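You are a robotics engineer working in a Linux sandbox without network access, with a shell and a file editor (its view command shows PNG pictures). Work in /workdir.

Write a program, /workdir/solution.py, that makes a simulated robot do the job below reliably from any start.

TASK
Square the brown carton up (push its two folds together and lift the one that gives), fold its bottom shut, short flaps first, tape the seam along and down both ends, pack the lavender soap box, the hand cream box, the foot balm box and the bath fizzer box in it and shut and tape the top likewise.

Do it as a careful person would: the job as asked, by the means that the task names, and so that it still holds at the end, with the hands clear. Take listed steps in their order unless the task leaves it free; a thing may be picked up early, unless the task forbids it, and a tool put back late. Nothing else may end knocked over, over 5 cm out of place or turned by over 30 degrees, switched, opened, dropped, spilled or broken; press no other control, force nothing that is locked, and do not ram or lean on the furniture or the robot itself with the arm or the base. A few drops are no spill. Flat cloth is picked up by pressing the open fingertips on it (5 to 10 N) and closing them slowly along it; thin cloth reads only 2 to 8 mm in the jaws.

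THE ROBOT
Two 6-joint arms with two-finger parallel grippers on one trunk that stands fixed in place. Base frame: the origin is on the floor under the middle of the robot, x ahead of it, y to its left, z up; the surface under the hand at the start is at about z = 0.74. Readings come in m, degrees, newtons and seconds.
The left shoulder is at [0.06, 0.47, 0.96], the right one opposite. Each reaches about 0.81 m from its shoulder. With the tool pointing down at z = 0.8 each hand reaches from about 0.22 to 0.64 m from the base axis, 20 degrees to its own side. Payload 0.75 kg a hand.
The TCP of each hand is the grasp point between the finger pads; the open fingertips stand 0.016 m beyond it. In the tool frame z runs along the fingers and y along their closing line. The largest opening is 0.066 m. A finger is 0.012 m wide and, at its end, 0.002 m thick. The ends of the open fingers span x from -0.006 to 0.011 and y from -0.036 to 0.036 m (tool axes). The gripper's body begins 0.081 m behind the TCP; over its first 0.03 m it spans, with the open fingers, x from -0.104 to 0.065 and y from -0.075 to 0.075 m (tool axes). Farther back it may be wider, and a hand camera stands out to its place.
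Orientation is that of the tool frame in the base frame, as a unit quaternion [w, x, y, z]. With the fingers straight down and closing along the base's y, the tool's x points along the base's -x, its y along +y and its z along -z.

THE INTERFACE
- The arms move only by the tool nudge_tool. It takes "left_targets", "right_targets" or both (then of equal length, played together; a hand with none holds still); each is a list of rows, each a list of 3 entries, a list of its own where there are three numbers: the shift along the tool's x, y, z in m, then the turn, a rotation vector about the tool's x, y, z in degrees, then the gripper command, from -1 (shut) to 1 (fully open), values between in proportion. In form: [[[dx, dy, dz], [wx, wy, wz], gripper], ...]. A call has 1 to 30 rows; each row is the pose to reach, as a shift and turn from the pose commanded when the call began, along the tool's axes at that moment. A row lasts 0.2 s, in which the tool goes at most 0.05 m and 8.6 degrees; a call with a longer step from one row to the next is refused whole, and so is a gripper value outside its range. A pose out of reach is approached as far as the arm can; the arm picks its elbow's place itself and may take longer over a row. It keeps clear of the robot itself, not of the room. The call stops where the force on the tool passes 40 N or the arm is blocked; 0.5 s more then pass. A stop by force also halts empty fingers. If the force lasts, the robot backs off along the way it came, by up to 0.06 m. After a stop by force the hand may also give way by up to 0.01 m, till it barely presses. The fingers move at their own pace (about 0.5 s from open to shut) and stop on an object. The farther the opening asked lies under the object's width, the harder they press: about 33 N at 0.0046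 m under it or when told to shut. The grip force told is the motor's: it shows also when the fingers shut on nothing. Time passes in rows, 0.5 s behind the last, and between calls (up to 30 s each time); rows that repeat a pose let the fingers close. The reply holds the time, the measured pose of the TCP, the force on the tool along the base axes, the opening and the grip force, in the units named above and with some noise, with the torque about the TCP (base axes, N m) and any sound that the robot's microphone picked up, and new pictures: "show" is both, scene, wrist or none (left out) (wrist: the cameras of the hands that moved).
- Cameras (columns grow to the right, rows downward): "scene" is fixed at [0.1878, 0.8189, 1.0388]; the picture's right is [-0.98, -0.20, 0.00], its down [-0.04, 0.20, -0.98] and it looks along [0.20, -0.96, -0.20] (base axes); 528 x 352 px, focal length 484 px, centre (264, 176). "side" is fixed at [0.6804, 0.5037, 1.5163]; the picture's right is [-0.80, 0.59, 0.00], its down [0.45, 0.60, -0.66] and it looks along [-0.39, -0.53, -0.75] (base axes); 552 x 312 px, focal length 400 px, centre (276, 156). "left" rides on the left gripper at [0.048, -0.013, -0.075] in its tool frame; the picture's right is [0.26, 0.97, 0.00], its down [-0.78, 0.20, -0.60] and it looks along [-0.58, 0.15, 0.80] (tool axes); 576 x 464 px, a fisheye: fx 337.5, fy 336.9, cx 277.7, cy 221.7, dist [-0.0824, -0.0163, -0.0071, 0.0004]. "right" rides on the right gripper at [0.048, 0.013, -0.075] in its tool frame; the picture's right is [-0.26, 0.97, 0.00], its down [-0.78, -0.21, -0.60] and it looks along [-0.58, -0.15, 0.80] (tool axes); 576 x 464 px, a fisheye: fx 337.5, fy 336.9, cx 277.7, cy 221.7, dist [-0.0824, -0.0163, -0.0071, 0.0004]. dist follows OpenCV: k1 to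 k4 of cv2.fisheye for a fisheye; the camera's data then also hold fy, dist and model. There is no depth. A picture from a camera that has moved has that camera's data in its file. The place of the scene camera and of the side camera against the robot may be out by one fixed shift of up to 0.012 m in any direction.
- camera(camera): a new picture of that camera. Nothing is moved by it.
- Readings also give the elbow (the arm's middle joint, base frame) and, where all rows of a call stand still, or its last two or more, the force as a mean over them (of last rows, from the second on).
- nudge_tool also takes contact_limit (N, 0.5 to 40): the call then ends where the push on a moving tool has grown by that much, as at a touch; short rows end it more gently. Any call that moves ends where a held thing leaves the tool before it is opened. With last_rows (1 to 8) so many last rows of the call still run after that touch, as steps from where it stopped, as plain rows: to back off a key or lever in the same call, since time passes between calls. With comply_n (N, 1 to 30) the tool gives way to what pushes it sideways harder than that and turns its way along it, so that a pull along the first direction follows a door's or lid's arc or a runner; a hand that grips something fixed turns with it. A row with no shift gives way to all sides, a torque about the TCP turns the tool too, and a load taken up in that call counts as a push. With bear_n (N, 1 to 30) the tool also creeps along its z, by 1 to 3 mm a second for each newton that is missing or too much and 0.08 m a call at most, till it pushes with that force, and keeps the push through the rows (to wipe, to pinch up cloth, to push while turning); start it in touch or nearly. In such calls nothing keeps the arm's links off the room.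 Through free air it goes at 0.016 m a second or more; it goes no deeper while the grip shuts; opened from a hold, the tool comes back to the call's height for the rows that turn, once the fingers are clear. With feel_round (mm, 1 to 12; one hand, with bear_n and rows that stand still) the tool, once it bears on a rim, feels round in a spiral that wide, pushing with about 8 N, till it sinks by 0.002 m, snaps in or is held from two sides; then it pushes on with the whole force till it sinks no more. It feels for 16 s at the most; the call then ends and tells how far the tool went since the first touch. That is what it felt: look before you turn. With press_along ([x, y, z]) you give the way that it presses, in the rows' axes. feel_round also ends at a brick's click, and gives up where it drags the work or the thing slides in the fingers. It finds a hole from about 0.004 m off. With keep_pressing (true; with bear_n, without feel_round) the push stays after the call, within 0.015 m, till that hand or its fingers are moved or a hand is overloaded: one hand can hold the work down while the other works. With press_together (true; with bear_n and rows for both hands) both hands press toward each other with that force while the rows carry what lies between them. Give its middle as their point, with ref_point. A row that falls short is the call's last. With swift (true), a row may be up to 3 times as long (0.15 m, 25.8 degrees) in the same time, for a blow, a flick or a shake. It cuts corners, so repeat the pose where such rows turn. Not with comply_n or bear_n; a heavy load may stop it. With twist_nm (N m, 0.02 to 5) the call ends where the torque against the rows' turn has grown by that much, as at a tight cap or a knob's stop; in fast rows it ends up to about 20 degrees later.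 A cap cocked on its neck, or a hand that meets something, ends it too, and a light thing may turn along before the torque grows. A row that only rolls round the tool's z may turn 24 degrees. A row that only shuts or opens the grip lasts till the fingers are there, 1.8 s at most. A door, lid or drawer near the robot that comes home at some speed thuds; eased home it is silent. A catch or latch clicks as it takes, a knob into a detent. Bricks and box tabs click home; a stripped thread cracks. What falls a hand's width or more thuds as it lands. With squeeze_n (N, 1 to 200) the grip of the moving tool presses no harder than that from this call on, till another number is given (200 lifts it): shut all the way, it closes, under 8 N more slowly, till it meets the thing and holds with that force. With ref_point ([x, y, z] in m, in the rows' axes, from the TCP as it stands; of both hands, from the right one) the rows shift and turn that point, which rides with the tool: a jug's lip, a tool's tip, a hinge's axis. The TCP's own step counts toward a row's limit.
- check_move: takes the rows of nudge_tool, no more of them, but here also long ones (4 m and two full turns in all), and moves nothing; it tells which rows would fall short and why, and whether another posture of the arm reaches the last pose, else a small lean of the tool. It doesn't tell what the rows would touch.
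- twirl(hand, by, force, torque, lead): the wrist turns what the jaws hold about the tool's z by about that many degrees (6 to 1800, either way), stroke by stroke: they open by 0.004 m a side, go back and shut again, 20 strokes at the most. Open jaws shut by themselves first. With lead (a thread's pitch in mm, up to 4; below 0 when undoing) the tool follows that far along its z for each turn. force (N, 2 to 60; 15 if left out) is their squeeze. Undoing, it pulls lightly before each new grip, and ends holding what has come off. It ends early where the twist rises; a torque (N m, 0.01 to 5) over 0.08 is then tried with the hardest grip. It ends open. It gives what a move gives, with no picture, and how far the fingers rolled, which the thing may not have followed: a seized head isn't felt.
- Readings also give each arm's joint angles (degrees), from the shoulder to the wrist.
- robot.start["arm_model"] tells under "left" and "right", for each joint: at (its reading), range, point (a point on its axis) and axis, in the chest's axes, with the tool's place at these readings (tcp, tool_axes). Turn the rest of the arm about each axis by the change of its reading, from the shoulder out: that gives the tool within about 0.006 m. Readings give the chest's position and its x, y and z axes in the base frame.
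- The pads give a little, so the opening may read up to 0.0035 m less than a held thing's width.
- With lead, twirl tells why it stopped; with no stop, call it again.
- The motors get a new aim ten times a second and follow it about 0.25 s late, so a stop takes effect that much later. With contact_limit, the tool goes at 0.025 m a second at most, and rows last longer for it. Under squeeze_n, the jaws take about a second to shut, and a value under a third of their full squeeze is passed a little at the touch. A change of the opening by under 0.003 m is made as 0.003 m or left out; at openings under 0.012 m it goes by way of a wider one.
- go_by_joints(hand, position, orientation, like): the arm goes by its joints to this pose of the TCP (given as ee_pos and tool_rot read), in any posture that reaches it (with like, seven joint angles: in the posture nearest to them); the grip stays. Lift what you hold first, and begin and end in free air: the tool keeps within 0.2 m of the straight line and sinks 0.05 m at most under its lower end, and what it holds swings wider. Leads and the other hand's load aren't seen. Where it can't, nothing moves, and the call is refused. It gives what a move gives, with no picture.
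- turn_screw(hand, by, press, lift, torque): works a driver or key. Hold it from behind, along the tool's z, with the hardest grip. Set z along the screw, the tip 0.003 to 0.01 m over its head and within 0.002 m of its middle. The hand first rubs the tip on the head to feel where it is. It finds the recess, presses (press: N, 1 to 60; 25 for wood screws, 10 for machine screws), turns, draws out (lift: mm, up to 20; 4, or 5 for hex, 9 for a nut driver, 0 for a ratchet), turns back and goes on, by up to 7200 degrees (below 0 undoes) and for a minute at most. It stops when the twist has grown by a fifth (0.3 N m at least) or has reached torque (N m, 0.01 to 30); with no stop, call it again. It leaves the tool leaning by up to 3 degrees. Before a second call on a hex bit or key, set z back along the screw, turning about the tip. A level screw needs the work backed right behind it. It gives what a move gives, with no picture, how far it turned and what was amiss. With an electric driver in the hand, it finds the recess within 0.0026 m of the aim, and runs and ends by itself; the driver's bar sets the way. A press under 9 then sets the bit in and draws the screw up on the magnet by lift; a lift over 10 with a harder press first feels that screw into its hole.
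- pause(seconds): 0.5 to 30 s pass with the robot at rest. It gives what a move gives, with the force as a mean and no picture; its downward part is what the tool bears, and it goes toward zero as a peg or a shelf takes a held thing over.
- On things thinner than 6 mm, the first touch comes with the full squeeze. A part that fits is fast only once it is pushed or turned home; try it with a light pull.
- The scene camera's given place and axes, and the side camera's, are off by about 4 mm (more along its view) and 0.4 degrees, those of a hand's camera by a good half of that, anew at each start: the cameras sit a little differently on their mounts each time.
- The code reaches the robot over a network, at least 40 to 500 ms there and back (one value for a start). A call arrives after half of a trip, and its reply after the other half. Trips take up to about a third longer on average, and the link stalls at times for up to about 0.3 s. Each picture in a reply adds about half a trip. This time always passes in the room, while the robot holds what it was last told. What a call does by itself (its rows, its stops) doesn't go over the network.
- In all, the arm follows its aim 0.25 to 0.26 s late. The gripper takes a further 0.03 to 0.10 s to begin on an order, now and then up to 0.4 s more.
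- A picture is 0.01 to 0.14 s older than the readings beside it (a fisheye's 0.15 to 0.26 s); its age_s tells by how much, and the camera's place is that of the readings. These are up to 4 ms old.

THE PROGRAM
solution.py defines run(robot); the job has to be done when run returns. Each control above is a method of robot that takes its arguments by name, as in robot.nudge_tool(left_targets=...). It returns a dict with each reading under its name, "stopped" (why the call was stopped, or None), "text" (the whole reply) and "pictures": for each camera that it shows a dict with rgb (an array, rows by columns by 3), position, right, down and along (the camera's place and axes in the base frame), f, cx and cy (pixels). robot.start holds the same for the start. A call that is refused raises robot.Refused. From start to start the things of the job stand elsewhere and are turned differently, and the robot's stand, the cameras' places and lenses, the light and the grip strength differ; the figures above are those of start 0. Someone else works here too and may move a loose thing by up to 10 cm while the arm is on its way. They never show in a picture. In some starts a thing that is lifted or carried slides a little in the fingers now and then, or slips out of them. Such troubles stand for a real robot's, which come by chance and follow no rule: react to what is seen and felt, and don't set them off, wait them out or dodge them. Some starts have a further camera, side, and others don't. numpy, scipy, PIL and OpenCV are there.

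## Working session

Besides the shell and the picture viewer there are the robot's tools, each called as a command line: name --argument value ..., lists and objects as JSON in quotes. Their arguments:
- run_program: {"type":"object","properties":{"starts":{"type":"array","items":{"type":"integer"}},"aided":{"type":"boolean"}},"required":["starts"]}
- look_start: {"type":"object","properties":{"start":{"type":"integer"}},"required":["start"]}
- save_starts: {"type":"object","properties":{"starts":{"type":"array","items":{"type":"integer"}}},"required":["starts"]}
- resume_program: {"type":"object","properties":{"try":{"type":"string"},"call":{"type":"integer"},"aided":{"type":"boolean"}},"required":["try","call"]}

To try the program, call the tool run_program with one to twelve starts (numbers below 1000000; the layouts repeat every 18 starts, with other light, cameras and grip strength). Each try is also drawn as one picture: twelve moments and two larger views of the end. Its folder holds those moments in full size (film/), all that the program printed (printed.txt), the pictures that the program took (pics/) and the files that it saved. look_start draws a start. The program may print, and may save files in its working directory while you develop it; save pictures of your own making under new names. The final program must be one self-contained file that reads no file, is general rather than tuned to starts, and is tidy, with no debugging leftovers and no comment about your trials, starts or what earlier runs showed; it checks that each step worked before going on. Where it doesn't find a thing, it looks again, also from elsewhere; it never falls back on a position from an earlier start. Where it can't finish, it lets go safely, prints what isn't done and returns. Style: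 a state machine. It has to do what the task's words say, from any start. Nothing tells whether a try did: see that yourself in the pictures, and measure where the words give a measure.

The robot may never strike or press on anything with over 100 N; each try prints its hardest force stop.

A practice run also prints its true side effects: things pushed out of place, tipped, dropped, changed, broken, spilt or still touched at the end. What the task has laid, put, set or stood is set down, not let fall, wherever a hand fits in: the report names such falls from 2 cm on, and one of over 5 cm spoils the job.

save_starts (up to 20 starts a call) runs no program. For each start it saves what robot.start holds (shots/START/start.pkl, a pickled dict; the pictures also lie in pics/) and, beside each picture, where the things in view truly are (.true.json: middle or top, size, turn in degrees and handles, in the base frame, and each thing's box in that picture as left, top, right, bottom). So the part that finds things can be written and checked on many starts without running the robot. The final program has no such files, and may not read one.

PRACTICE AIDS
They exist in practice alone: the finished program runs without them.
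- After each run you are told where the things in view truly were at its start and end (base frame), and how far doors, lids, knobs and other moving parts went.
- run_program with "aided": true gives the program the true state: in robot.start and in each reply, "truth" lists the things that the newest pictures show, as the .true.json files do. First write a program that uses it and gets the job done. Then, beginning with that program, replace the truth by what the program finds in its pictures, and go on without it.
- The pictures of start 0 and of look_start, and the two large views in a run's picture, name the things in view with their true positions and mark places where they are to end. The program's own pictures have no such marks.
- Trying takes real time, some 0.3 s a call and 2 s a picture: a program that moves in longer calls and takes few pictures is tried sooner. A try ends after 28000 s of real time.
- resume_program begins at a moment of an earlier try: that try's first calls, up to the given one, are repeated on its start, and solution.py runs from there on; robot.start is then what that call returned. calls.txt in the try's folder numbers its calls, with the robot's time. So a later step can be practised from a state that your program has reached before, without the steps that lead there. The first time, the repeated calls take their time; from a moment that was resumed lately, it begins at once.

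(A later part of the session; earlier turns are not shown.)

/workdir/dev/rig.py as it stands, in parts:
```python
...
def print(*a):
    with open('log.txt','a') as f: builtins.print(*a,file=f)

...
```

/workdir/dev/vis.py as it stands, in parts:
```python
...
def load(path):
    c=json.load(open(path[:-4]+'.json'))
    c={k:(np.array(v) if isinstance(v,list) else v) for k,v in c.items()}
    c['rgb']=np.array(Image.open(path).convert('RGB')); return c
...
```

```bash
cd /workdir && cat src/25_space.py src/30_camera.py src/40_flat.py
```

```text
# --------------------------------------------------------------- free space

def block_points(low, high, spacing=0.025):
    """Points on the faces of a block."""
    axes = [np.linspace(a, b, 2 + int((b - a) / spacing)) for a, b in zip(low, high)]
    points = np.stack(np.meshgrid(*axes), -1).reshape(-1, 3)
    return points[np.any((points == low) | (points == high), axis=1)]


class Block:
    """An obstacle: a block between two corners in a frame."""

    def __init__(self, frame, low, high):
        self.to_local, self.low, self.high = frame.inv(), np.array(low, float), np.array(high, float)

    def distance(self, points):
        local = self.to_local @ points
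        beyond = np.maximum(self.low - local, local - self.high)
        return (np.linalg.norm(np.maximum(beyond, 0), axis=-1) + np.minimum(beyond.max(-1), 0)).min()


TABLE_TOP = Block(Pose(), (-1, -2, 0), (2, 2, TABLE))
STAND = Block(Pose(), (-0.4, -0.62, 0), (0.165, 0.62, 0.83))
HAND_BODY = np.vstack([block_points(*corners) for corners in (
    ((-0.017, -0.075, -0.1), (0.026, 0.075, -0.072)), ((0.03, -0.022, -0.085), (0.065, 0.022, -0.065)),
    ((-0.104, -0.03, -0.125), (-0.05, 0.03, -0.083)), ((-0.035, -0.035, -0.2), (0.035, 0.035, -0.1)))])


def hand_points(opening):
    """Points on a hand with its fingers this far apart, in the tool frame."""
    finger = [(x, side * (opening / 2 + y), z)
              for t in np.linspace(0, 1, 4) for x in (-0.002 - 0.023 * t, 0.010 + 0.022 * t)
              for y in (0, 0.002 + 0.022 * t) for z in [0.016 - 0.066 * t] for side in (-1, 1)]
    return np.vstack([finger, HAND_BODY])


def limb_points(arm, q):
    """Points on the middle line of the upper arm and the forearm."""
    elbow, wrist, _ = links(arm.hand, q)
    t = np.linspace(0, 1, 8)[:, None]
    return np.vstack([SHOULDER[arm.hand] + t[3:] * (elbow - SHOULDER[arm.hand]), elbow + t * (wrist - elbow)])


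class Space:
    """What one arm, with what it carries, has to keep clear of."""

    def __init__(self, arm, blocks, other=None, load=None):
        self.arm, self.blocks = arm, blocks
        self.points = hand_points(arm.opening)
        if load is not None:
            self.points = np.vstack([self.points, load])
        self.other = other and (cKDTree(other.target @ np.vstack([hand_points(other.opening), other.load])),
                                cKDTree(limb_points(other, other.q)))

    def room(self, q):
        """The least distance to anything at these joint angles."""
        if joint_margin(q) < 6:
            return -1.0
        hand, limbs = self.arm.place(q) @ self.points, limb_points(self.arm, q)
        gaps = [min(block.distance(hand), block.distance(limbs) - 0.035) for block in self.blocks]
        gaps.append(np.hypot(*(hand[hand[:, 2] < 1.05] - SHOULDER[self.arm.hand])[:, :2].T).min(initial=1) - 0.09)
        gaps.append(np.linalg.norm(hand[::4, None] - limbs[None, :4], axis=-1).min() - 0.05)
        if self.other:
            for tree, thick in zip(self.other, (0.015, 0.05)):
                gaps += [tree.query(hand)[0].min() - thick, tree.query(limbs)[0].min() - thick - 0.035]
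        return min(gaps)

    def passable(self, a, b, margins):
        """Whether the way by the joints from a to b keeps margins that may be less near its two ends."""
        count = 2 + int(np.abs(b - a).max() / 3)
        for t in sorted(np.linspace(0, 1, count), key=lambda t: abs(t - 0.5)):
            steps = np.array([t, 1 - t]) * (count - 1)
            if self.room(a + t * (b - a)) < min(0.025, *(np.array(margins) + 0.002 * steps)):
                return False
        return True

    def route(self, goal):
        """Postures that lead to the goal, or None."""
        arm, start = self.arm, self.arm.q
        first, last = self.room(start) - 0.003, self.room(goal) - 0.003

        def raised(q, height):
            return arm.solve(arm.place(q).shifted(0, 0, height), q)

        rng = np.random.default_rng(0)
        ways = [[]] + [[raised(start, a), raised(goal, b)] for a in (0, 0.05, 0.12, 0.2) for b in (0, 0.05, 0.12, 0.2)]
        ways += [[raised(start, rng.choice([0, 0.06])), (start + goal) / 2 + rng.normal(0, 22, 6) - (0, 20, 0, 0, 0, 0),
                  raised(goal, rng.choice([0, 0.06]))] for _ in range(150)]
        for way in ways:
            if any(q is None for q in way):
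                continue
            stops = [start] + [q for q in way if min(np.abs(q - start).max(), np.abs(q - goal).max()) > 0.5] + [goal]
            margins = [first] + [0.025] * (len(stops) - 2) + [last]
            if all(self.room(q) > 0.025 for q in stops[1:-1]) and all(
                    self.passable(*stops[i:i + 2], margins[i:i + 2]) for i in range(len(stops) - 1)):
                return stops[1:]
        return None


def postures_along(arm, poses, near):
    """The joint angles through a row of poses, or None where they leave the range or come near a straight wrist."""
    track = []
    for pose in poses:
        near = arm.solve(pose, near)
        if joint_margin(near) < 6 or abs(near[4]) < 12 or near[2] < 22 or (track and np.abs(near - track[-1]).max() > 60):
            return None
        track.append(near)
    return track


def best_posture(arm, poses):
    """The posture at the first of these poses from which all of them can be run through; None if there is none."""
    q = arm.solve(poses[0])
    if q is None:
        return None
    flipped = np.r_[q[:3], wrap(q[3] + 180), -q[4], wrap(q[5] + 180)]
    tracks = [track for track in (postures_along(arm, poses, near) for near in (q, flipped)) if track]
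    return min(tracks, key=lambda track: np.abs(np.array(track)[:, 3]).max())[0] if tracks else None


# ----------------------------------------------------------------- cameras

def camera_pose(picture):
    axes = np.array([picture["right"], picture["down"], picture["along"]]).T
    return Pose(picture["position"], Rotation.from_matrix(axes).as_matrix())


def true_camera(hand, joints, mount, errors):
    """A hand camera's place, from the joints as read and the arm's errors."""
    tool = forward(hand, joints + errors[:6]).shifted(errors[6:9])
    return tool @ Pose(mount.p + errors[9:12], from_rotvec(errors[12:15]) @ mount.R)


class View:
    """A picture from a hand's fisheye camera, with the place it was taken from."""

    def __init__(self, picture, hand, joints, mount, errors):
        self.rgb = np.asarray(picture["rgb"])
        self.focal = vec(picture["f"], picture["fy"])
        self.centre = vec(picture["cx"], picture["cy"])
        self.dist = np.array(picture["dist"], float)
        self.hand, self.joints, self.mount = hand, joints, mount
        self.pose = true_camera(hand, joints, mount, errors)
        self.clear = self.unobstructed()

    def bend(self, angle):
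        t = np.minimum(angle, 1.25) ** 2
        k = self.dist
        return 1 + t * (k[0] + t * (k[1] + t * (k[2] + t * k[3])))

    def project(self, points, pose=None):
        q = (pose or self.pose).inv() @ points
        radius = np.hypot(q[..., 0], q[..., 1]) + 1e-12
        angle = np.arctan2(radius, q[..., 2])
        return self.centre + self.focal * q[..., :2] * (angle * self.bend(angle) / radius)[..., None]

    def rays(self, pixels):
        q = (np.asarray(pixels, float) - self.centre) / self.focal
        radius = np.linalg.norm(q, axis=-1) + 1e-12
        angle = radius
        for _ in range(10):
            angle = radius / self.bend(angle)
        local = np.concatenate([q * (np.sin(angle) / radius)[..., None], np.cos(angle)[..., None]], -1)
        return local @ self.pose.R.T

    def unobstructed(self):
        """1 where the picture shows the room, 0 on the open fingers and outside the lens's circle."""
        mask = np.zeros(self.rgb.shape[:2], np.uint8)
        cv2.circle(mask, tuple(int(v) for v in self.centre), 305, 1, -1)
        for side in (-1, 1):
            outline = [(x, side * y, z) for x, y, z in FINGER_CORNERS]
            hull = cv2.convexHull(self.project(outline, self.mount).astype(np.int32))
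            cv2.fillConvexPoly(mask, hull, 0)
            cv2.polylines(mask, [hull], True, 0, 26)
        mask[:2] = mask[-2:] = mask[:, :2] = mask[:, -2:] = 0
        return mask

    def sample(self, image, points, pose=None):
        """An image's values at a grid of points in the room."""
        pixels = self.project(points, pose).astype(np.float32)
        return cv2.remap(image, pixels[..., 0], pixels[..., 1], cv2.INTER_LINEAR)


FINGER_CORNERS = [(-0.003, 0.033, 0.016), (0.009, 0.033, 0.016), (0.009, 0.036, 0.016), (-0.003, 0.036, 0.016),
                  (-0.024, 0.034, -0.05), (0.032, 0.036, -0.045), (0.032, 0.058, -0.045), (-0.024, 0.058, -0.05),
                  (0.02, 0.058, -0.07), (-0.017, 0.058, -0.075), (-0.017, 0.038, -0.075)]


def plan_grid(frame, xs, ys, height):
    """Points of a level grid in a frame; rows follow y, columns x."""
    x, y = np.meshgrid(xs, ys)
    return frame @ np.stack([x, y, np.full_like(x, height)], -1)


def find_edges(view, image, points, outward, span, pose=None):
    """For points on a model's edges, the strongest fall of the image across each edge, within span pixels."""
    along = np.cross(outward, vec(0, 0, 1))
    pixels = view.project(points, pose)
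    tangent = unit(view.project(points + 0.001 * along, pose) - pixels)
    normal = np.stack([tangent[:, 1], -tangent[:, 0]], 1)
    normal *= np.sign(((view.project(points + 0.001 * outward, pose) - pixels) * normal).sum(1))[:, None]
    steps = np.arange(-span, span + 0.01, 0.5)
    lines = pixels[:, None] + steps[None, :, None] * normal[:, None]
    values = map_coordinates(image, [lines[..., 1], lines[..., 0]], order=1)
    seen = map_coordinates(view.clear, [lines[..., 1], lines[..., 0]], order=0).min(1) > 0
    fall = values[:, :-4] - values[:, 4:]
    best = fall.argmax(1)
    inner, rows = np.clip(best, 1, fall.shape[1] - 2), np.arange(len(points))
    a, b, c = (fall[rows, inner + k] for k in (-1, 0, 1))
    offset = steps[inner + 2] + 0.5 * np.clip(0.5 * (a - c) / np.minimum(a - 2 * b + c, -1e-6), -1, 1)
    return pixels + offset[:, None] * normal, normal, seen & (best == inner) & (b > 12)


# --------------------------------------------------------- the flat carton
# Its frame lies on the table under the middle of the front wall, which faces down. x runs from the near fold
# (front wall to left wall) to the far fold (right wall to back wall); the bottom flaps lie toward -y.

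LENGTH, WIDTH, HEIGHT, FLAP, BOARD = 0.2, 0.14, 0.101, 0.07, 0.0035
NEAR_FOLD, FAR_FOLD, FLAT_TOP = -0.1, 0.239, 0.0125
FLAT_MIDDLE = vec(0.0695, 0, FLAT_TOP)


def flat_edges():
    """Points on the upper layer's edges, their outward normals, and which of them lie on the slots."""
    lines = [((-0.1, -0.042), (-0.1, 0.042), (-1, 0), False), ((0.239, -0.046), (0.239, 0.046), (1, 0), False)]
    for s in (1, -1):
        lines += [((-0.09, s * 0.1175), (0.03, s * 0.1175), (0, s), False),
                  ((0.048, s * 0.121), (0.23, s * 0.121), (0, s), False),
                  ((-0.097, s * 0.056), (-0.097, s * 0.112), (-1, 0), False),
                  ((0.236, s * 0.056), (0.236, s * 0.115), (1, 0), False),
                  ((0.0364, s * 0.056), (0.0364, s * 0.112), (1, 0), True),
                  ((0.0418, s * 0.056), (0.0418, s * 0.115), (-1, 0), True)]
    points, outward, slot = [], [], []
    for a, b, normal, is_slot in lines:
        for x, y in np.linspace(a, b, int(np.hypot(b[0] - a[0], b[1] - a[1]) / 0.006)):
            points.append((x, y, np.interp(x, (-0.1, 0.039), (0.0075, FLAT_TOP))))
            outward.append((*normal, 0))
            slot.append(is_slot)
    return np.array(points), np.array(outward, float), np.array(slot)


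def card_mask(rgb):
    """1 on what has the colour of lit card."""
    r, g, b = cv2.GaussianBlur(rgb, (0, 0), 1.0).astype(np.float32).transpose(2, 0, 1)
    return ((r > 95) & (r > g - 6) & (r - b > 0.1 * r) & (g > 0.68 * r) & (b > 0.33 * r)).astype(np.float32)


def flat_guesses(view, middle=None):
    """The best matches of the flat carton's outline on the table, in its two senses."""
    step, reach = 0.005, 0.42 if middle is None else 0.31
    centre = on_table(*((0.4, -0.2) if middle is None else middle[:2]), 0)
    axis = np.arange(-reach, reach, step)
    grid = plan_grid(centre, axis, axis, FLAT_TOP)
    evidence = view.sample((2 * card_mask(view.rgb) - 1) * view.clear, grid)
    x, y = np.meshgrid(*[np.arange(-46, 47) * step] * 2)
    best = (-np.inf, None)
    for yaw in range(-180, 0, 3):
        c, s = cos_sin(yaw)
        outside = np.maximum(np.abs(c * x + s * y) - 0.168, np.abs(c * y - s * x) - 0.12)
        kernel = (0.5 * (outside < 0) + 0.5 * (np.abs(outside + 0.0125) < 0.0125) - (np.abs(outside - 0.0125) < 0.0125))
        score = cv2.filter2D(evidence, -1, kernel.astype(np.float32), borderType=cv2.BORDER_CONSTANT)
        if score.max() > best[0]:
            best = (score.max(), grid[np.unravel_index(score.argmax(), score.shape)], yaw)
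    return [on_table(*best[1][:2], best[2] + turn) @ Pose((-FLAT_MIDDLE[0], 0, 0)) for turn in (0, 180)]


def camera_over_flat(view, guess):
    """Fit the camera to the flat carton's edges. Returns its pose in the carton's frame and the edge points that fit."""
    points, outward, slot = flat_edges()
    image = cv2.GaussianBlur(view.rgb[..., 0].astype(np.float32), (0, 0), 0.7)
    start, x = guess.inv() @ view.pose, np.zeros(6)

    def pose(x):
        return Pose(start.p + x[3:], from_rotvec(x[:3]) @ start.R)

    def misfit(x):
        across = ((view.project(points[used], pose(x)) - found[used]) * normal[used]).sum(1)
        return np.r_[across, x[:3] / 6, x[3:] / 0.03]

    for span in (20, 14, 8, 8, 4, 3, 3):
        found, normal, used = find_edges(view, image, points, outward, span, pose(x))
        used &= ~slot | (span < 6)
        x = least_squares(misfit, x, loss="soft_l1", f_scale=span / 8, max_nfev=12).x
    fits = np.zeros(len(points), bool)
    fits[used] = np.abs(misfit(x)[:-6]) < 1.2
    return pose(x), fits


def sight_flat(view, middle=None):
    """The camera's pose in the flat carton's frame, or None where the picture doesn't show enough of it."""
    _, outward, slot = flat_edges()
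    seen = [camera_over_flat(view, guess) for guess in flat_guesses(view, middle)]
    pose, fits = max(seen, key=lambda s: s[1].sum() + 3 * s[1][slot].sum())
    sides = [(fits & ~slot & (outward @ n > 0.5)).sum() for n in ((1, 0, 0), (-1, 0, 0), (0, 1, 0), (0, -1, 0))]
    return pose if fits.sum() > 85 and fits[slot].sum() > 8 and sorted(sides)[1] > 6 else None


# ------------------------------------------------------------- calibration

ERROR_SPREAD = vec(0.6, 0.6, 0.6, 4, 4, 4, 0.015, 0.015, 0.015, 0.003, 0.003, 0.003, 0.3, 0.3, 0.3)
USUAL_POSTURE = {"left": vec(-50, 25, 85, 0, 70, -50), "right": vec(35, 20, 95, 0, 65, 35)}


def fit_errors(sightings):
    """Both arms' errors from (view, camera in the carton's frame, number of the carton's place).

    Returns the errors by hand, the carton's places and each sighting's misfit."""
    numbers = sorted({n for _, _, n in sightings})

    def unpack(x):
        errors = {hand: x[15 * i:15 * i + 15] * ERROR_SPREAD for i, hand in enumerate(HANDS)}
        return errors, {n: on_table(*x[30 + 3 * i:33 + 3 * i] * (0.01, 0.01, 1)) for i, n in enumerate(numbers)}

    def misfit(x):
        errors, places = unpack(x)
        rows = []
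        for view, camera, n in sightings:
            told = places[n].inv() @ true_camera(view.hand, view.joints, view.mount, errors[view.hand])
            off = told @ camera.inv()
            rows += [(off @ FLAT_MIDDLE - FLAT_MIDDLE) / 0.0008, to_rotvec(off.R) / 0.2]
        for hand, q in USUAL_POSTURE.items():
            rows.append((forward(hand, q + errors[hand][:6]).p + errors[hand][6:9] - forward(hand, q).p) / 0.005)
        return np.concatenate(rows + [x[:30]])

    first = [next(view.pose @ camera.inv() for view, camera, k in sightings if k == n) for n in numbers]
    x = np.r_[np.zeros(30), np.ravel([(*100 * place.p[:2], place.yaw) for place in first])]
    for loss in ("linear", "soft_l1"):
        x = least_squares(misfit, x, loss=loss, f_scale=2.0, max_nfev=8).x
    return *unpack(x), np.linalg.norm(misfit(x)[:6 * len(sightings)].reshape(-1, 6), axis=1)
```

```bash
cd /workdir && cat src/50_views.py src/80_job.py dev/lab.py dev/e10.py dev/e7.py dev/fake.py; cat tmp/out.sh tmp/use.sh tmp/build.sh
```

```text
# Points that bound a hand, in its tool frame.
HAND_OUTLINE = np.array([(x, y, z) for x, ys, z in (
    (0.003, (-0.037, 0.037), 0.016), (-0.025, (-0.058, 0.058), -0.05), (0.032, (-0.058, 0.058), -0.05),
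    (-0.017, (-0.075, 0.075), -0.08), (0.026, (-0.075, 0.075), -0.08), (0.065, (-0.03, 0.03), -0.065),
    (-0.104, (-0.035, 0.035), -0.083), (-0.104, (-0.035, 0.035), -0.125), (0.035, (-0.04, 0.04), -0.2),
    (-0.035, (-0.04, 0.04), -0.2)) for y in ys])


def in_free_air(arm, q, floor=TABLE + 0.09):
    """Whether the hand is well above the low things, in front of the leaflet and clear of the robot's stand."""
    x, y, z = (arm.place(q) @ HAND_OUTLINE).T
    across = y if arm.hand == "right" else -y
    return (joint_margin(q) > 8 and z.min() > floor and (x - 0.5 * (z - 0.83)).max() < 0.56
            and not np.any((x < 0.21) & (z < 0.92)) and x.min() > 0.1 and across.max() < 0.22)


def free_between(arm, a, b):
    return all(in_free_air(arm, a + (b - a) * t) for t in np.linspace(0, 1, 12)[1:])


def viewing_postures(arm, view, flat, count, rng):
    """Postures, drawn at random, from which the hand's camera sees most of the flat carton."""
    edges, found = flat @ flat_edges()[0][::6], []
    for _ in range(60 * count):
        R = aim(rng.uniform(-180, 180), rng.uniform(0, 80), rng.uniform(-180, 180))
        sight = R @ view.mount.R[:, 2]
        if sight[2] > -0.6:
            continue
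        pose = placed(view.mount.p, R, flat @ FLAT_MIDDLE - sight * rng.uniform(0.2, 0.34) + rng.uniform(-0.03, 0.03, 3))
        q = arm.solve(pose)
        if q is None or q[2] < 35 or not 20 < q[4] < 112 or abs(q[3]) > 85 or not in_free_air(arm, q):
            continue
        column, row = view.project(edges, pose @ view.mount).T
        if map_coordinates(view.clear, [row, column], order=0).mean() > 0.62:
            found.append(q)
            if len(found) == count:
                break
    return found


def telling_tour(arm, view, postures, count):
    """Those of the postures that tell most about the arm's errors, in an order that can be travelled."""
    def slopes(q):
        exact = true_camera(arm.hand, q, view.mount, np.zeros(15))
        off = [true_camera(arm.hand, q, view.mount, e) @ exact.inv() for e in 0.01 * np.diag(ERROR_SPREAD)]
        middle = exact @ vec(0, 0, 0.27)
        return 100 * np.array([np.r_[(o @ middle - middle) / 0.0008, to_rotvec(o.R) / 0.2] for o in off])

    gains = [s @ s.T for s in map(slopes, postures)]
    known, last, tour = np.eye(15), arm.q, []
    for _ in range(count):
        worth = [np.linalg.slogdet(known + g)[1] - np.abs(q - last).max() / 300 for g, q in zip(gains, postures)]
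        best = next((i for i in np.argsort(worth)[::-1] if free_between(arm, last, postures[i])), None)
        if best is None:
            break
        known, last = known + gains.pop(best), postures.pop(best)
        tour.append(last)
    return tour


def fit_with_shove(sightings):
    """Fit the errors; where they don't fit, allow for the carton having been moved once between two sightings."""
    fit = fit_errors([(view, camera, 0) for view, camera in sightings])
    if np.sort(fit[2])[-2] > 8 or fit[2][-1] > 8:
        seen = [true_camera(v.hand, v.joints, v.mount, np.zeros(15)) @ camera.inv() for v, camera in sightings]
        jumps = [np.linalg.norm(a @ FLAT_MIDDLE - b @ FLAT_MIDDLE) + 0.1 * np.radians(abs(wrap(a.yaw - b.yaw)))
                 for a, b in zip(seen, seen[1:])]
        for cut in np.argsort(jumps)[::-1][:4]:
            other = fit_errors([(view, camera, int(i > cut)) for i, (view, camera) in enumerate(sightings)])
            if np.minimum(other[2], 20).sum() < 0.75 * np.minimum(fit[2], 20).sum():
                fit = other
    errors, places, misfit = fit
    return errors, places[max(places)], misfit


# ----------------------------------------------------------------- the job

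OTHER = {"left": "right", "right": "left"}
PARKED = {"left": Pose((0.30, 0.42, 1.06), aim(0)), "right": Pose((0.30, -0.45, 1.06), aim(0))}


class Job(Rig):
    """The state machine. Each state is a method that returns the name of the next one."""

    def __init__(self, robot):
        super().__init__(robot)
        self.flat = None
        self.things = {}

    def step(self, state):
        print(state.replace("_", " "))
        return getattr(self, state)()

    def blocks(self, *without):
        return [TABLE_TOP, STAND] + [block for name, blocks in self.things.items() if name not in without for block in blocks]

    def space(self, hand, *without):
        return Space(self.arms[hand], self.blocks(*without), self.arms[OTHER[hand]], self.arms[hand].load)

    def go(self, hand, poses, *without):
        """Bring a hand round all obstacles to the first of these poses, in a posture that reaches the others too."""
        poses = poses if isinstance(poses, list) else [poses]
        goal = best_posture(self.arms[hand], poses)
        route = goal is not None and self.space(hand, *without).route(goal)
        if not route:
            raise Trouble(f"the {hand} hand finds no way to {np.round(poses[0].p, 3)}")
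        if self.swing(hand, route + [goal]):
            raise Trouble(f"the {hand} hand met something on its way")

    def calibrate(self):
        """Look at the flat carton from many postures to learn how far the motors' readings are out."""
        rng, sightings = np.random.default_rng(0), []
        self.move(left=PARKED["left"], right=Pose((0.27, -0.2, 1.07), aim(0, -15)), speed=0.2)
        view = self.look("right")
        self.flat = flat_guesses(view)[0]
        for hand in ("right", "left"):
            arm = self.arms[hand]
            if hand == "left":
                view = self.look("left")
            for q in telling_tour(arm, view, viewing_postures(arm, view, self.flat, 70, rng), 9):
                self.swing(hand, [q, q, q])
                view = self.look(hand)
                camera = sight_flat(view, self.flat @ FLAT_MIDDLE)
                if camera is not None:
                    sightings.append((view, camera))
            self.swing(hand, [arm.solve(arm.target.shifted(0, 0, 0.0), arm.q), arm.solve(PARKED[hand])])
        errors, self.flat, misfit = fit_with_shove(sightings)
        print(len(sightings), np.round(misfit, 1))
        for hand, arm in self.arms.items():
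            arm.q = arm.q + errors[hand][:6] - arm.errors[:6]
            arm.errors = errors[hand]
        return "square"
"""dev harness: call counting, truth log, snapshots for resume_program"""
import pickle, builtins, os, time
import numpy as np
import sol
from sol import *
from PIL import Image
np.set_printoptions(precision=3,suppress=True,linewidth=170)
def log(*a):
    with open('log.txt','a') as f: builtins.print(*a,file=f)
class Tap:
    def __init__(s,robot):
        s._r=robot; s.start=robot.start; s.Refused=robot.Refused; s.n=0; s.truth={}; s.fresh=set(); s.last=robot.start; s.verbose=True
        s.take(robot.start)
    def take(s,r):
        if r.get('pictures') and 'truth' in r:
            s.truth.update({t['name']:t for t in r['truth']}); s.fresh={t['name'] for t in r['truth']}
        if 'right_ee_pos' in r: s.last=r
    def __getattr__(s,name):
        f=getattr(s._r,name)
        def g(**kw):
            s.n+=1
            try: r=f(**kw)
            except s.Refused as e:
                log('   REFUSED',s.n,name,e); raise
            s.take(r)
            if name!='camera':
                extra=[l for l in r['text'].split('\n') if l.strip() and not l.startswith(('time','left_','right_','chest','left joints allow','right joints allow','stops so far'))]
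                if extra and s.verbose: log('   !',s.n,' | '.join(extra)[:330])
            return r
        return g
def key(r): return '/workdir/snaps/%.1f_%s.pkl'%(r['time'],'_'.join('%.3f'%x for x in list(r['right_ee_pos'])+list(r['left_ee_pos'])))
def nearest(r):
    import glob
    me=np.r_[r['time']*.002,r['right_ee_pos'],r['left_ee_pos']]
    def d(f):
        v=np.array([float(x) for x in os.path.basename(f)[:-4].split('_')]); v[0]*=.002
        return round(np.abs(v-me).max()/.0015),-os.path.getmtime(f)
    f=min(glob.glob('/workdir/snaps/*.pkl'),key=d); assert d(f)[0]<3,(f,d(f)); return f
def snap(job,label):
    tap=job.robot; job.wait(0.5); job.robot=None
    for a in job.arms.values(): a.reply={k:v for k,v in a.reply.items() if k not in('pictures','truth')}
    pickle.dump((job,label,tap.n,tap.truth),open(key(tap.last),'wb')); job.robot=tap
    log('SNAP',label,'call',tap.n,'t',tap.last['time'])
def begin(robot):
    tap=Tap(robot); sol.print=lambda *a:log('>>',*a)
    if robot.start.get('time',0)>0:
        job,label,tap.n,tr=pickle.load(open(nearest(robot.start),'rb')); tap.truth={**tr,**tap.truth}; job.robot=tap
        for a in job.arms.values(): a.reply=robot.start
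        log('resumed',label,tap.n); return job,label
    return Job(tap),None
def st(job,tag=''):
    log('#%d t=%.1f %s'%(job.robot.n,job.robot.last['time'],tag),*['%s e%s %.1f° F%s w%.1f'%(h[0],np.round((a.pose.p-a.target.p)*1e3,1),a.pose.gap(a.target)[1],np.round(a.force,1),a.width*1e3) for h,a in job.arms.items()])
def pic(job,cam,name=None):
    p=job.robot.camera(camera=cam)['pictures'][cam]
    Image.fromarray(p['rgb']).save('v_%03d_%s.png'%(job.robot.n,name or cam)); return p
def carton(job,cams=('side',),tag=''):
    fr=set(); tap=job.robot
    for c in cams: pic(job,c,c+('_'+tag if tag else '')); fr|=tap.fresh
    t=tap.truth; c=t.get('brown carton',{})
    log('   carton#%d'%tap.n,tag,'' if 'brown carton' in fr else 'STALE',c.get('centre'),c.get('yaw'),c.get('tilt'),' '.join('%s=%d'%(''.join(w[0] for w in n.split()[2:]),t[n]['now']) for n in sorted(fr) if 'now' in t[n]))
def keep(view,name):
    Image.fromarray(view.rgb).save('v_%s.png'%name); pickle.dump(view,open('v_%s.pkl'%name,'wb'))
def true_flat(job):
    i=job.robot.truth['brown carton inside']
    return on_table(*i['top'][:2],i['yaw'])@Pose((0,.045,0))
def steps(job,state,until=None):
    """run the state machine with a snapshot before each state"""
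    first=True
    while state is not None and state!=until:
        if not first: snap(job,state)
        first=False; t0=time.process_time()
        state=job.step(state); log('   cpu %.1f'%(time.process_time()-t0))
    if state is not None: snap(job,state)
    return state
def truth_things(job,off=(-.003,-.008,0)):
    t=job.robot.truth; job.things={}
    for a in job.arms.values():
        if not hasattr(a,'load'): a.load=np.zeros((0,3))
    for n,x in t.items():
        if 'size' in x and 'centre' in x and 'brown' not in n:
            fr=Pose(np.array(x['centre'])+off,rot_z(x['yaw'])); h=np.array(x['size'])/2
            if 'leaflet' in n:
                job.things[n]=[Block(fr@Pose((0,-h[1],-h[2]),rot_x(-32)),(-h[0],0,0),(h[0],.2,.32))]
            else: job.things[n]=[Block(fr,-h,h)]
def truth_box(job,off=(-.003,-.008,0),cams=('scene','side')):
    """pose of the squared carton from the truth"""
    seen={}
    for c in cams:
        pic(job,c); seen.update({n:job.robot.truth[n] for n in job.robot.fresh})
    P={n[13:] or 'front wall':np.array(x['centre'])+off for n,x in seen.items() if n.startswith('brown') and 'centre' in x}
    M={'front wall':(0,.0717,0),'back wall':(0,-.0717,0),'left wall':(-.1017,0,0),'right wall':(.1017,0,0)}
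    A=[M[n] for n in M if n in P]; B=[P[n] for n in M if n in P]
    for w in ('front','back','left','right'):
        for e,sg in (('top',1),('bottom',-1)):
            n='brown carton %s %s flap'%(w,e)
            if n in seen and 'pivot' in seen[n]:
                m=np.array(M[w+' wall']); A.append(m*(.07/.0717 if w in('front','back') else .1/.1017)+(0,0,sg*(.0505 if w in('front','back') else .047))); B.append(np.array(seen[n]['pivot'])+off)
    A,B=np.array(A),np.array(B); R=Rotation.align_vectors(B-B.mean(0),A-A.mean(0))[0].as_matrix(); box=Pose(B.mean(0)-R@A.mean(0),R)
    log('   box#%d'%job.robot.n,box.p,'yaw %.1f'%box.yaw,'up',box.R[2],'rms %.1f'%(1e3*np.std(box@A-B)),' '.join('%s=%d'%(''.join(w[0] for w in n.split()[2:]),x['now']) for n,x in sorted(seen.items()) if 'now' in x))
    return box
from lab import *
END=vec(.004,0,.016)
def grasp_pose(box,side,roll,raise_,offset,gap):
    """hand at the end wall; side -1 = left wall. roll about box x (0: bracket toward box -y)"""
    R0=np.array([[0,1,0],[0,0,-side],[-side,0,0]],float).T   # tool x, y, z in box frame
    R=rot_x(roll)@R0@rot_y(raise_)
    return box@placed(END,R,vec(side*(.1035+.006*abs(cos_sin(raise_)[1])+gap),*offset))
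def run(robot):
    s,label=begin(robot); truth_things(s)
    if label=='square':
        F=s.flat; y=F.yaw; s.things['carton']=[Block(F,(-.1,-.121,0),(.24,.121,.013))]
        RL=aim(y,35,-90); RR=aim(y+180,33,90); GAP=.028
        low=lambda R,w:vec(.004,-np.sign(R[2,1])*(w/2+.002),.016)
        L=lambda x,z:placed(low(RL,0),RL,F@vec(x,0,z)); Rr=lambda x,z:placed(low(RR,GAP),RR,F@vec(x,0,z))
        def arc(th,press=.010,ahead=0):
            c,sn=cos_sin(th); bc,bs=cos_sin(th/2)
            return placed(END,RR,F@vec(.1+(.14-0.002)*c-press*bc-ahead,0,.0035+(.14-.002)*sn-press*bs))
        def S(tag,look=True):
            st(s,tag); log('    tips',F.inv()@(s.left.pose@low(RL,0))*1e3,F.inv()@(s.right.pose@END)*1e3)
            if look: carton(s,('scene',),tag)
        s.grip('left',SHUT,1); s.grip('right',GAP,1)
        s.go('left',L(-.112,.03)); s.go('right',Rr(.255,.03)); s.settle('left','right')
        s.move(left=L(-.112,-.006),right=Rr(.255,.0005),speed=.025); S('down',False)
        s.move(right=Rr(.22,.001),speed=.03); S('push')
        s.move(right=Rr(.20,.012),speed=.03); S('push2')
        s.move(right=arc(25,.03),speed=.03); S('25')
        s.move(right=[arc(45,.022),arc(65,.018)],speed=.04); S('65')
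        s.move(right=[arc(85,.016,.005)],speed=.04); S('85')
        s.move(left=[L(-.125,.01),L(-.16,.08),L(-.27,.25)],speed=.08); S('alone')
        s.move(right=[arc(t,.014,.008) for t in (100,118,135)],speed=.05)
        s.wait(6); S('135')
        s.move(right=[arc(t,.004,.008) for t in (120,105,92)]+[arc(90,-.05)],speed=.05)
        s.box=truth_box(s); s.wait(5); s.box=truth_box(s); snap(s,'turn'); return
    box=s.box; s.things['carton']=[Block(box,(-.104,-.074,-.121),(.104,.074,.121))]
    off=(-.012,0)
    def hands(b,gap): return [grasp_pose(b,sd,20,35,off,gap) for sd in (-1,1)]
    def turned(a,lift):
        R=box.R@rot_x(-a); c=np.array([(0,y,z) for y in (-.0735,.0735) for z in (-.121,.121)])@R.T
        return Pose((box.p[0]-.06*a/90,box.p[1]-.06*a/90,TABLE-c[:,2].min()+lift),R)
    log('ends up',(box.R@rot_x(-90))[2])
    way=[turned(a,.025) for a in range(0,91,10)]+[turned(90,-.004)]
    for i,h in enumerate(HANDS): s.go(h,[hands(box,.03)[i]]+[hands(b,-.01)[i] for b in way])
    s.settle('left','right'); s.move(*hands(box,-.011),speed=.03,hold=1); st(s,'squeezed'); pic(s,'scene')
    s.move(*[[hands(b,-.011)[i] for b in way[:6]] for i in (0,1)],speed=.06,turn=20); st(s,'half'); truth_box(s,cams=('scene',))
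    s.move(*[[hands(b,-.011)[i] for b in way[6:]] for i in (0,1)],speed=.06,turn=20); st(s,'down'); truth_box(s,cams=('scene',))
    s.move(*hands(way[-1],.04),speed=.04); s.box=truth_box(s); snap(s,'flaps')
from lab import *
ROLLER=vec(.1415,-.0505,.029)
def gun_at(at,heading,alpha):
    t=vec(*cos_sin(heading),0); n=vec(0,0,-1); W=np.array([t,n,np.cross(t,n)]).T   # travel, into surface, left
    return placed(ROLLER,W@rot_z(90-alpha),at)
def gtruth(s,hold,tag=''):
    pic(s,'side',tag); t=s.robot.truth['tape gun']; G=s.right.pose@hold.inv()
    log('   gun',tag,'fresh' if 'tape gun' in s.robot.fresh else 'STALE',t,'\n      expected handle',G@vec(-.094,-.018,.029)+(.003,.008,0),'centre',G@vec(0,0,.029)+(.003,.008,0))
def run(robot):
    s,label=begin(robot); G=on_table(.47-.003,-.43-.008,0)
    hold=placed(vec(0.003,0,-.009),aim(0,0),vec(-.058,-.018,.029))   # tool in gun frame
    log('low',(hold@np.array([[.01,0,.016],[-.002,0,.016]]))[:,2])
    T=G@hold
    s.move(right=T@Pose((0,0,-.08))); s.settle('right'); pic(s,'right')
    s.move(right=T,speed=.05); s.settle('right'); st(s,'at handle'); pic(s,'right')
    s.grip('right',SHUT,6); st(s,'gripped'); pic(s,'right'); gtruth(s,hold,'gripped')
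    s.move(right=T.shifted(0,0,.1),speed=.05,hold=2); st(s,'lifted'); gtruth(s,hold,'lifted'); pic(s,'right')
    s.move(right=T.shifted(-.03,0.05,.28))
    P=lambda x,y,z,a:gun_at(vec(x,y,TABLE+z),90,a)@hold
    s.swing('right',[s.right.solve(P(.42,-.25,.1,-29),s.right.q)]); s.wait(); st(s,'upright'); log(s.right.q); gtruth(s,hold,'upright'); pic(s,'right')
    s.move(left=placed(FINGERTIP,aim(-75,60),vec(.40,.02,.86)),hold=2); pic(s,'left')
    s.hold=hold; snap(s,'held')
"""kinematic dry run: python3 dev/fake.py <module> <snap time prefix | startN>"""
import sys,glob,pickle,os,importlib
sys.dont_write_bytecode=True
sys.path.insert(0,'/workdir/dev')
from sol import *
import lab
class Fake:
    class Refused(Exception): pass
    def __init__(s,which):
        base=pickle.load(open('/workdir/shots/%s/start.pkl'%(which[5:] if which.startswith('start') else 1),'rb')); s.pics=base['pictures']; s.truth=[]
        if which.startswith('start'):
            s.r=dict(base); j=Rig.__new__(Rig); j.arms={h:Arm(h,base) for h in HANDS}
        else:
            f=max(glob.glob('/workdir/snaps/%s_*'%which),key=os.path.getmtime); j,_,_,tr=pickle.load(open(f,'rb')); s.r=dict(j.arms['left'].reply); s.truth=list(tr.values())
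        s.cmd={h:a.sent for h,a in j.arms.items()}; s.q={h:a.read_joints() for h,a in j.arms.items()}
        s.mount={h:Arm(h,base).read_pose().inv()@camera_pose(base['pictures'][h]) for h in HANDS}
        s.start=dict(s.r,truth=s.truth)
    def reply(s):
        for h in HANDS:
            x,y,z,w=Rotation.from_matrix(s.cmd[h].R).as_quat(); s.r[h+'_ee_pos']=s.cmd[h].p.tolist(); s.r[h+'_tool_rot']=[w,x,y,z]
            s.r[h+'_joint angles']=np.insert(s.q[h]*JOINT_SIGN[h],2,0).tolist()
        return dict(s.r,stopped=None,text='',pictures={})
    def nudge_tool(s,**kw):
        for h in HANDS:
            rows=kw.get(h+'_targets')
            if not rows: continue
            assert len(rows)<=30
            p0=last=s.cmd[h]
            for sh,rv,g in rows:
                p=p0@Pose(sh,from_rotvec(rv)); d,a=last.gap(p)
                if d>.05 or a>8.6: raise s.Refused('step %.3f %.1f'%(d,a))
                q=inverse(h,p,s.q[h])
                if q is not None:
                    if np.abs(q-s.q[h]).max()>25: print('JOINT JUMP',h,np.round(s.q[h]),np.round(q))
                    s.q[h]=q
                last=p
            s.cmd[h]=last; s.r[h+'_width']=max((g+1)*.033,0); n=len(rows)
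        s.r['time']+=.2*n+.7; return s.reply()
    def pause(s,seconds): s.r['time']+=seconds; return s.reply()
    def go_by_joints(s,hand,position,orientation,like=None):
        w,x,y,z=orientation; s.cmd[hand]=Pose(position,Rotation.from_quat([x,y,z,w]).as_matrix())
        s.q[hand]=inverse(hand,s.cmd[hand],np.delete(like,2)*JOINT_SIGN[hand]); return s.reply()
    def camera(s,camera):
        p=dict(s.pics.get(camera,s.pics['scene']))
        if camera in HANDS:
            c=s.cmd[camera]@s.mount[camera]; p.update(position=c.p,right=c.R[:,0],down=c.R[:,1],along=c.R[:,2])
        return dict(pictures={camera:p},text='',stopped=None,truth=s.truth)
if __name__=='__main__':
    os.makedirs('/tmp/fake',exist_ok=True); os.chdir('/tmp/fake'); open('log.txt','w').close()
    lab.snap=lambda *a:None
    m=importlib.import_module(sys.argv[1]); m.snap=lab.snap
    f=Fake(sys.argv[2]); t0=f.r['time']; m.run(f); print('dry run ok, %.0f s'%(f.r['time']-t0))
#!/bin/bash
# out.sh cols scale [glob]: newest run's log and montage
d=$(ls -d /workdir/runs/* | sort | tail -1); cut -c1-${W:-190} $d/log.txt; python3 /workdir/tmp/mont.py /workdir/tmp/a.png $1 $2 $d/${3:-v_*.png}
#!/bin/bash
printf "import sys\nsys.dont_write_bytecode=True\nsys.path.insert(0,'/workdir/dev')\nfrom $1 import run\n" > /workdir/solution.py
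#!/bin/bash
cd /workdir; cat src/*.py > dev/sol.py
```

View /workdir/start0/pics/000_side.png

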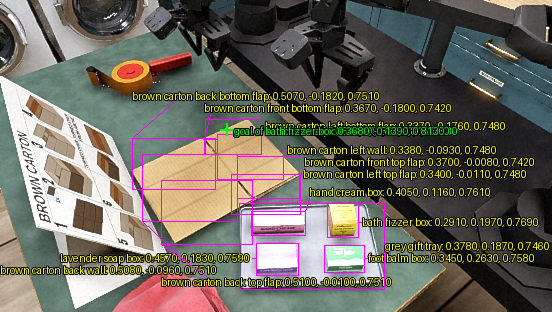

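```bash
cd /workdir && ls shots shots/1 shots/1/pics runs && python3 -c "
import json
for c in ('side','scene'):
    try:
        d=json.load(open('shots/1/pics/000_%s.true.json'%c))
    except Exception as e: print(e); continue
    for t in (d if isinstance(d,list) else d.get('things',d)): print(t)
    break
"
```

```text
runs:
002_start2
003_start1
004_start10
004_start15
005_start1
006_start1
007_start1
008_start1
009_start1
010_start1
011_start1
012_start1
013_start1
014_start1
015_start1
016_start1
017_start1
018_start1

shots:
0
1
10
11
12
13
14
15
16
17
2
3
4
5
6
7
8
9

shots/1:
pics
start.pkl

shots/1/pics:
000_left.json
000_left.png
000_left.true.json
000_right.json
000_right.png
000_right.true.json
000_scene.json
000_scene.png
000_scene.true.json
000_side.json
000_side.png
000_side.true.json
{'name': 'brown carton', 'centre': [0.446, -0.038, 0.742], 'size': [0.2, 0.101, 0.004], 'yaw': -105.0, 'tilt': 0, 'foot_top_z': [0.74, 0.743]}
{'name': 'lavender soap box', 'centre': [0.355, 0.338, 0.759], 'size': [0.082, 0.054, 0.03], 'yaw': -62.0, 'tilt': 0, 'foot_top_z': [0.744, 0.774], 'box': [218, 115, 240, 136]}
{'name': 'brown carton inside', 'top': [0.403, -0.027, 0.813], 'size': [0.188, 0.128], 'yaw': -105.0}
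{'name': 'hand cream box', 'centre': [0.432, 0.373, 0.761], 'size': [0.115, 0.036, 0.034], 'yaw': -62.0, 'tilt': 0, 'foot_top_z': [0.744, 0.778], 'box': [231, 106, 260, 127]}
{'name': 'foot balm box', 'centre': [0.416, 0.214, 0.758], 'size': [0.072, 0.044, 0.028], 'yaw': -62.0, 'tilt': 0, 'foot_top_z': [0.744, 0.772], 'box': [241, 131, 266, 152]}
{'name': 'bath fizzer box', 'centre': [0.494, 0.247, 0.769], 'size': [0.052, 0.052, 0.05], 'yaw': -62.0, 'tilt': 0, 'foot_top_z': [0.744, 0.794], 'box': [262, 117, 284, 141]}
{'name': 'brown carton left bottom flap', 'centre': [0.374, 0.012, 0.748], 'handles': [[0.342, -0.003, 0.749]], 'moves': 'turns', 'axis': [-0.26, -0.97, 0.03], 'pivot': [0.408, 0.003, 0.748], 'now': 0.0, 'shut_open': [90.0, 0.0], 'box': [248, 171, 275, 205]}
{'name': 'brown carton front bottom flap', 'centre': [0.362, -0.016, 0.742], 'handles': [[0.344, 0.022, 0.742]], 'moves': 'turns', 'axis': [0.26, 0.97, 0.0], 'pivot': [0.397, -0.025, 0.742], 'now': 0.0, 'shut_open': [90.0, 0.0], 'box': [246, 173, 274, 206]}
{'name': 'brown carton left wall', 'centre': [0.454, -0.009, 0.748], 'moves': 'turns', 'axis': [-0.97, 0.26, 0.0], 'pivot': [0.436, -0.077, 0.749], 'now': 2.0, 'shut_open': [90.0, 0.0], 'box': [271, 169, 310, 204]}
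{'name': 'brown carton back bottom flap', 'centre': [0.327, -0.152, 0.751], 'handles': [[0.292, -0.176, 0.751]], 'moves': 'turns', 'axis': [-0.26, -0.97, 0.0], 'pivot': [0.361, -0.161, 0.751], 'now': 0.0, 'shut_open': [90.0, 0.0], 'box': [247, 205, 282, 274]}
{'name': 'brown carton back wall', 'centre': [0.41, -0.174, 0.751], 'moves': 'turns', 'axis': [-0.97, 0.26, 0.0], 'pivot': [0.385, -0.27, 0.749], 'now': 178.0, 'shut_open': [90.0, 0.0], 'box': [274, 201, 329, 272]}
{'name': 'brown carton right bottom flap', 'centre': [0.323, -0.182, 0.744], 'handles': [[0.302, -0.153, 0.743]], 'moves': 'turns', 'axis': [0.26, 0.97, -0.03], 'pivot': [0.357, -0.191, 0.744], 'now': -0.0, 'shut_open': [90.0, 0.0], 'box': [251, 271, 281, 275]}
{'name': 'brown carton left top flap', 'centre': [0.533, -0.03, 0.748], 'handles': [[0.56, -0.037, 0.748]], 'moves': 'turns', 'axis': [0.26, 0.97, -0.03], 'pivot': [0.499, -0.021, 0.748], 'now': 0.0, 'shut_open': [90.0, 0.0], 'box': [303, 168, 337, 201]}
{'name': 'brown carton front top flap', 'centre': [0.529, -0.06, 0.742], 'handles': [[0.556, -0.067, 0.742]], 'moves': 'turns', 'axis': [-0.26, -0.97, 0.0], 'pivot': [0.495, -0.051, 0.742], 'now': 0.0, 'shut_open': [90.0, 0.0], 'box': [313, 170, 337, 202]}
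{'name': 'brown carton right wall', 'centre': [0.402, -0.203, 0.744], 'moves': 'turns', 'axis': [-0.97, 0.26, 0.0], 'pivot': [0.42, -0.135, 0.743], 'now': 2.0, 'shut_open': [90.0, 0.0], 'box': [283, 269, 326, 273]}
{'name': 'brown carton back top flap', 'centre': [0.494, -0.196, 0.751], 'handles': [[0.52, -0.203, 0.751]], 'moves': 'turns', 'axis': [0.26, 0.97, 0.0], 'pivot': [0.459, -0.187, 0.751], 'now': 0.0, 'shut_open': [90.0, 0.0], 'box': [313, 200, 359, 267]}
```

```bash
cd /workdir && ls runs/013_start1 runs/016_start1 runs/016_start1/pics | head -60; python3 - <<'E'
from PIL import Image
im=Image.open('shots/0/pics/000_side.png').crop((0,70,150,270)).rotate(-70,expand=True,resample=Image.BICUBIC)
im=im.resize((im.width*4,im.height*4),Image.LANCZOS); im.save('tmp/a.png')
E
```

```text
runs/013_start1:
calls.txt
film
film.png
log.txt
pics
printed.txt
solution.py
v_057_right.png
v_062_right.png
v_064_right.png
v_065_gripped.png
v_067_lifted.png
v_068_right.png
v_073_upright.png
v_074_right.png
v_076_left.png

runs/016_start1:
calls.txt
film
film.png
log.txt
pics
printed.txt
solution.py
v_083_wall.png
v_085_scene_wallup.png
v_090_flap.png
v_092_scene_flapup.png
v_097_steep.png
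v_099_scene_steepup.png

runs/016_start1/pics:
111_scene.json
111_scene.png
113_scene.json
113_scene.png
119_scene.json
119_scene.png
121_scene.json
121_scene.png
127_scene.json
127_scene.png
129_scene.json
129_scene.png
```

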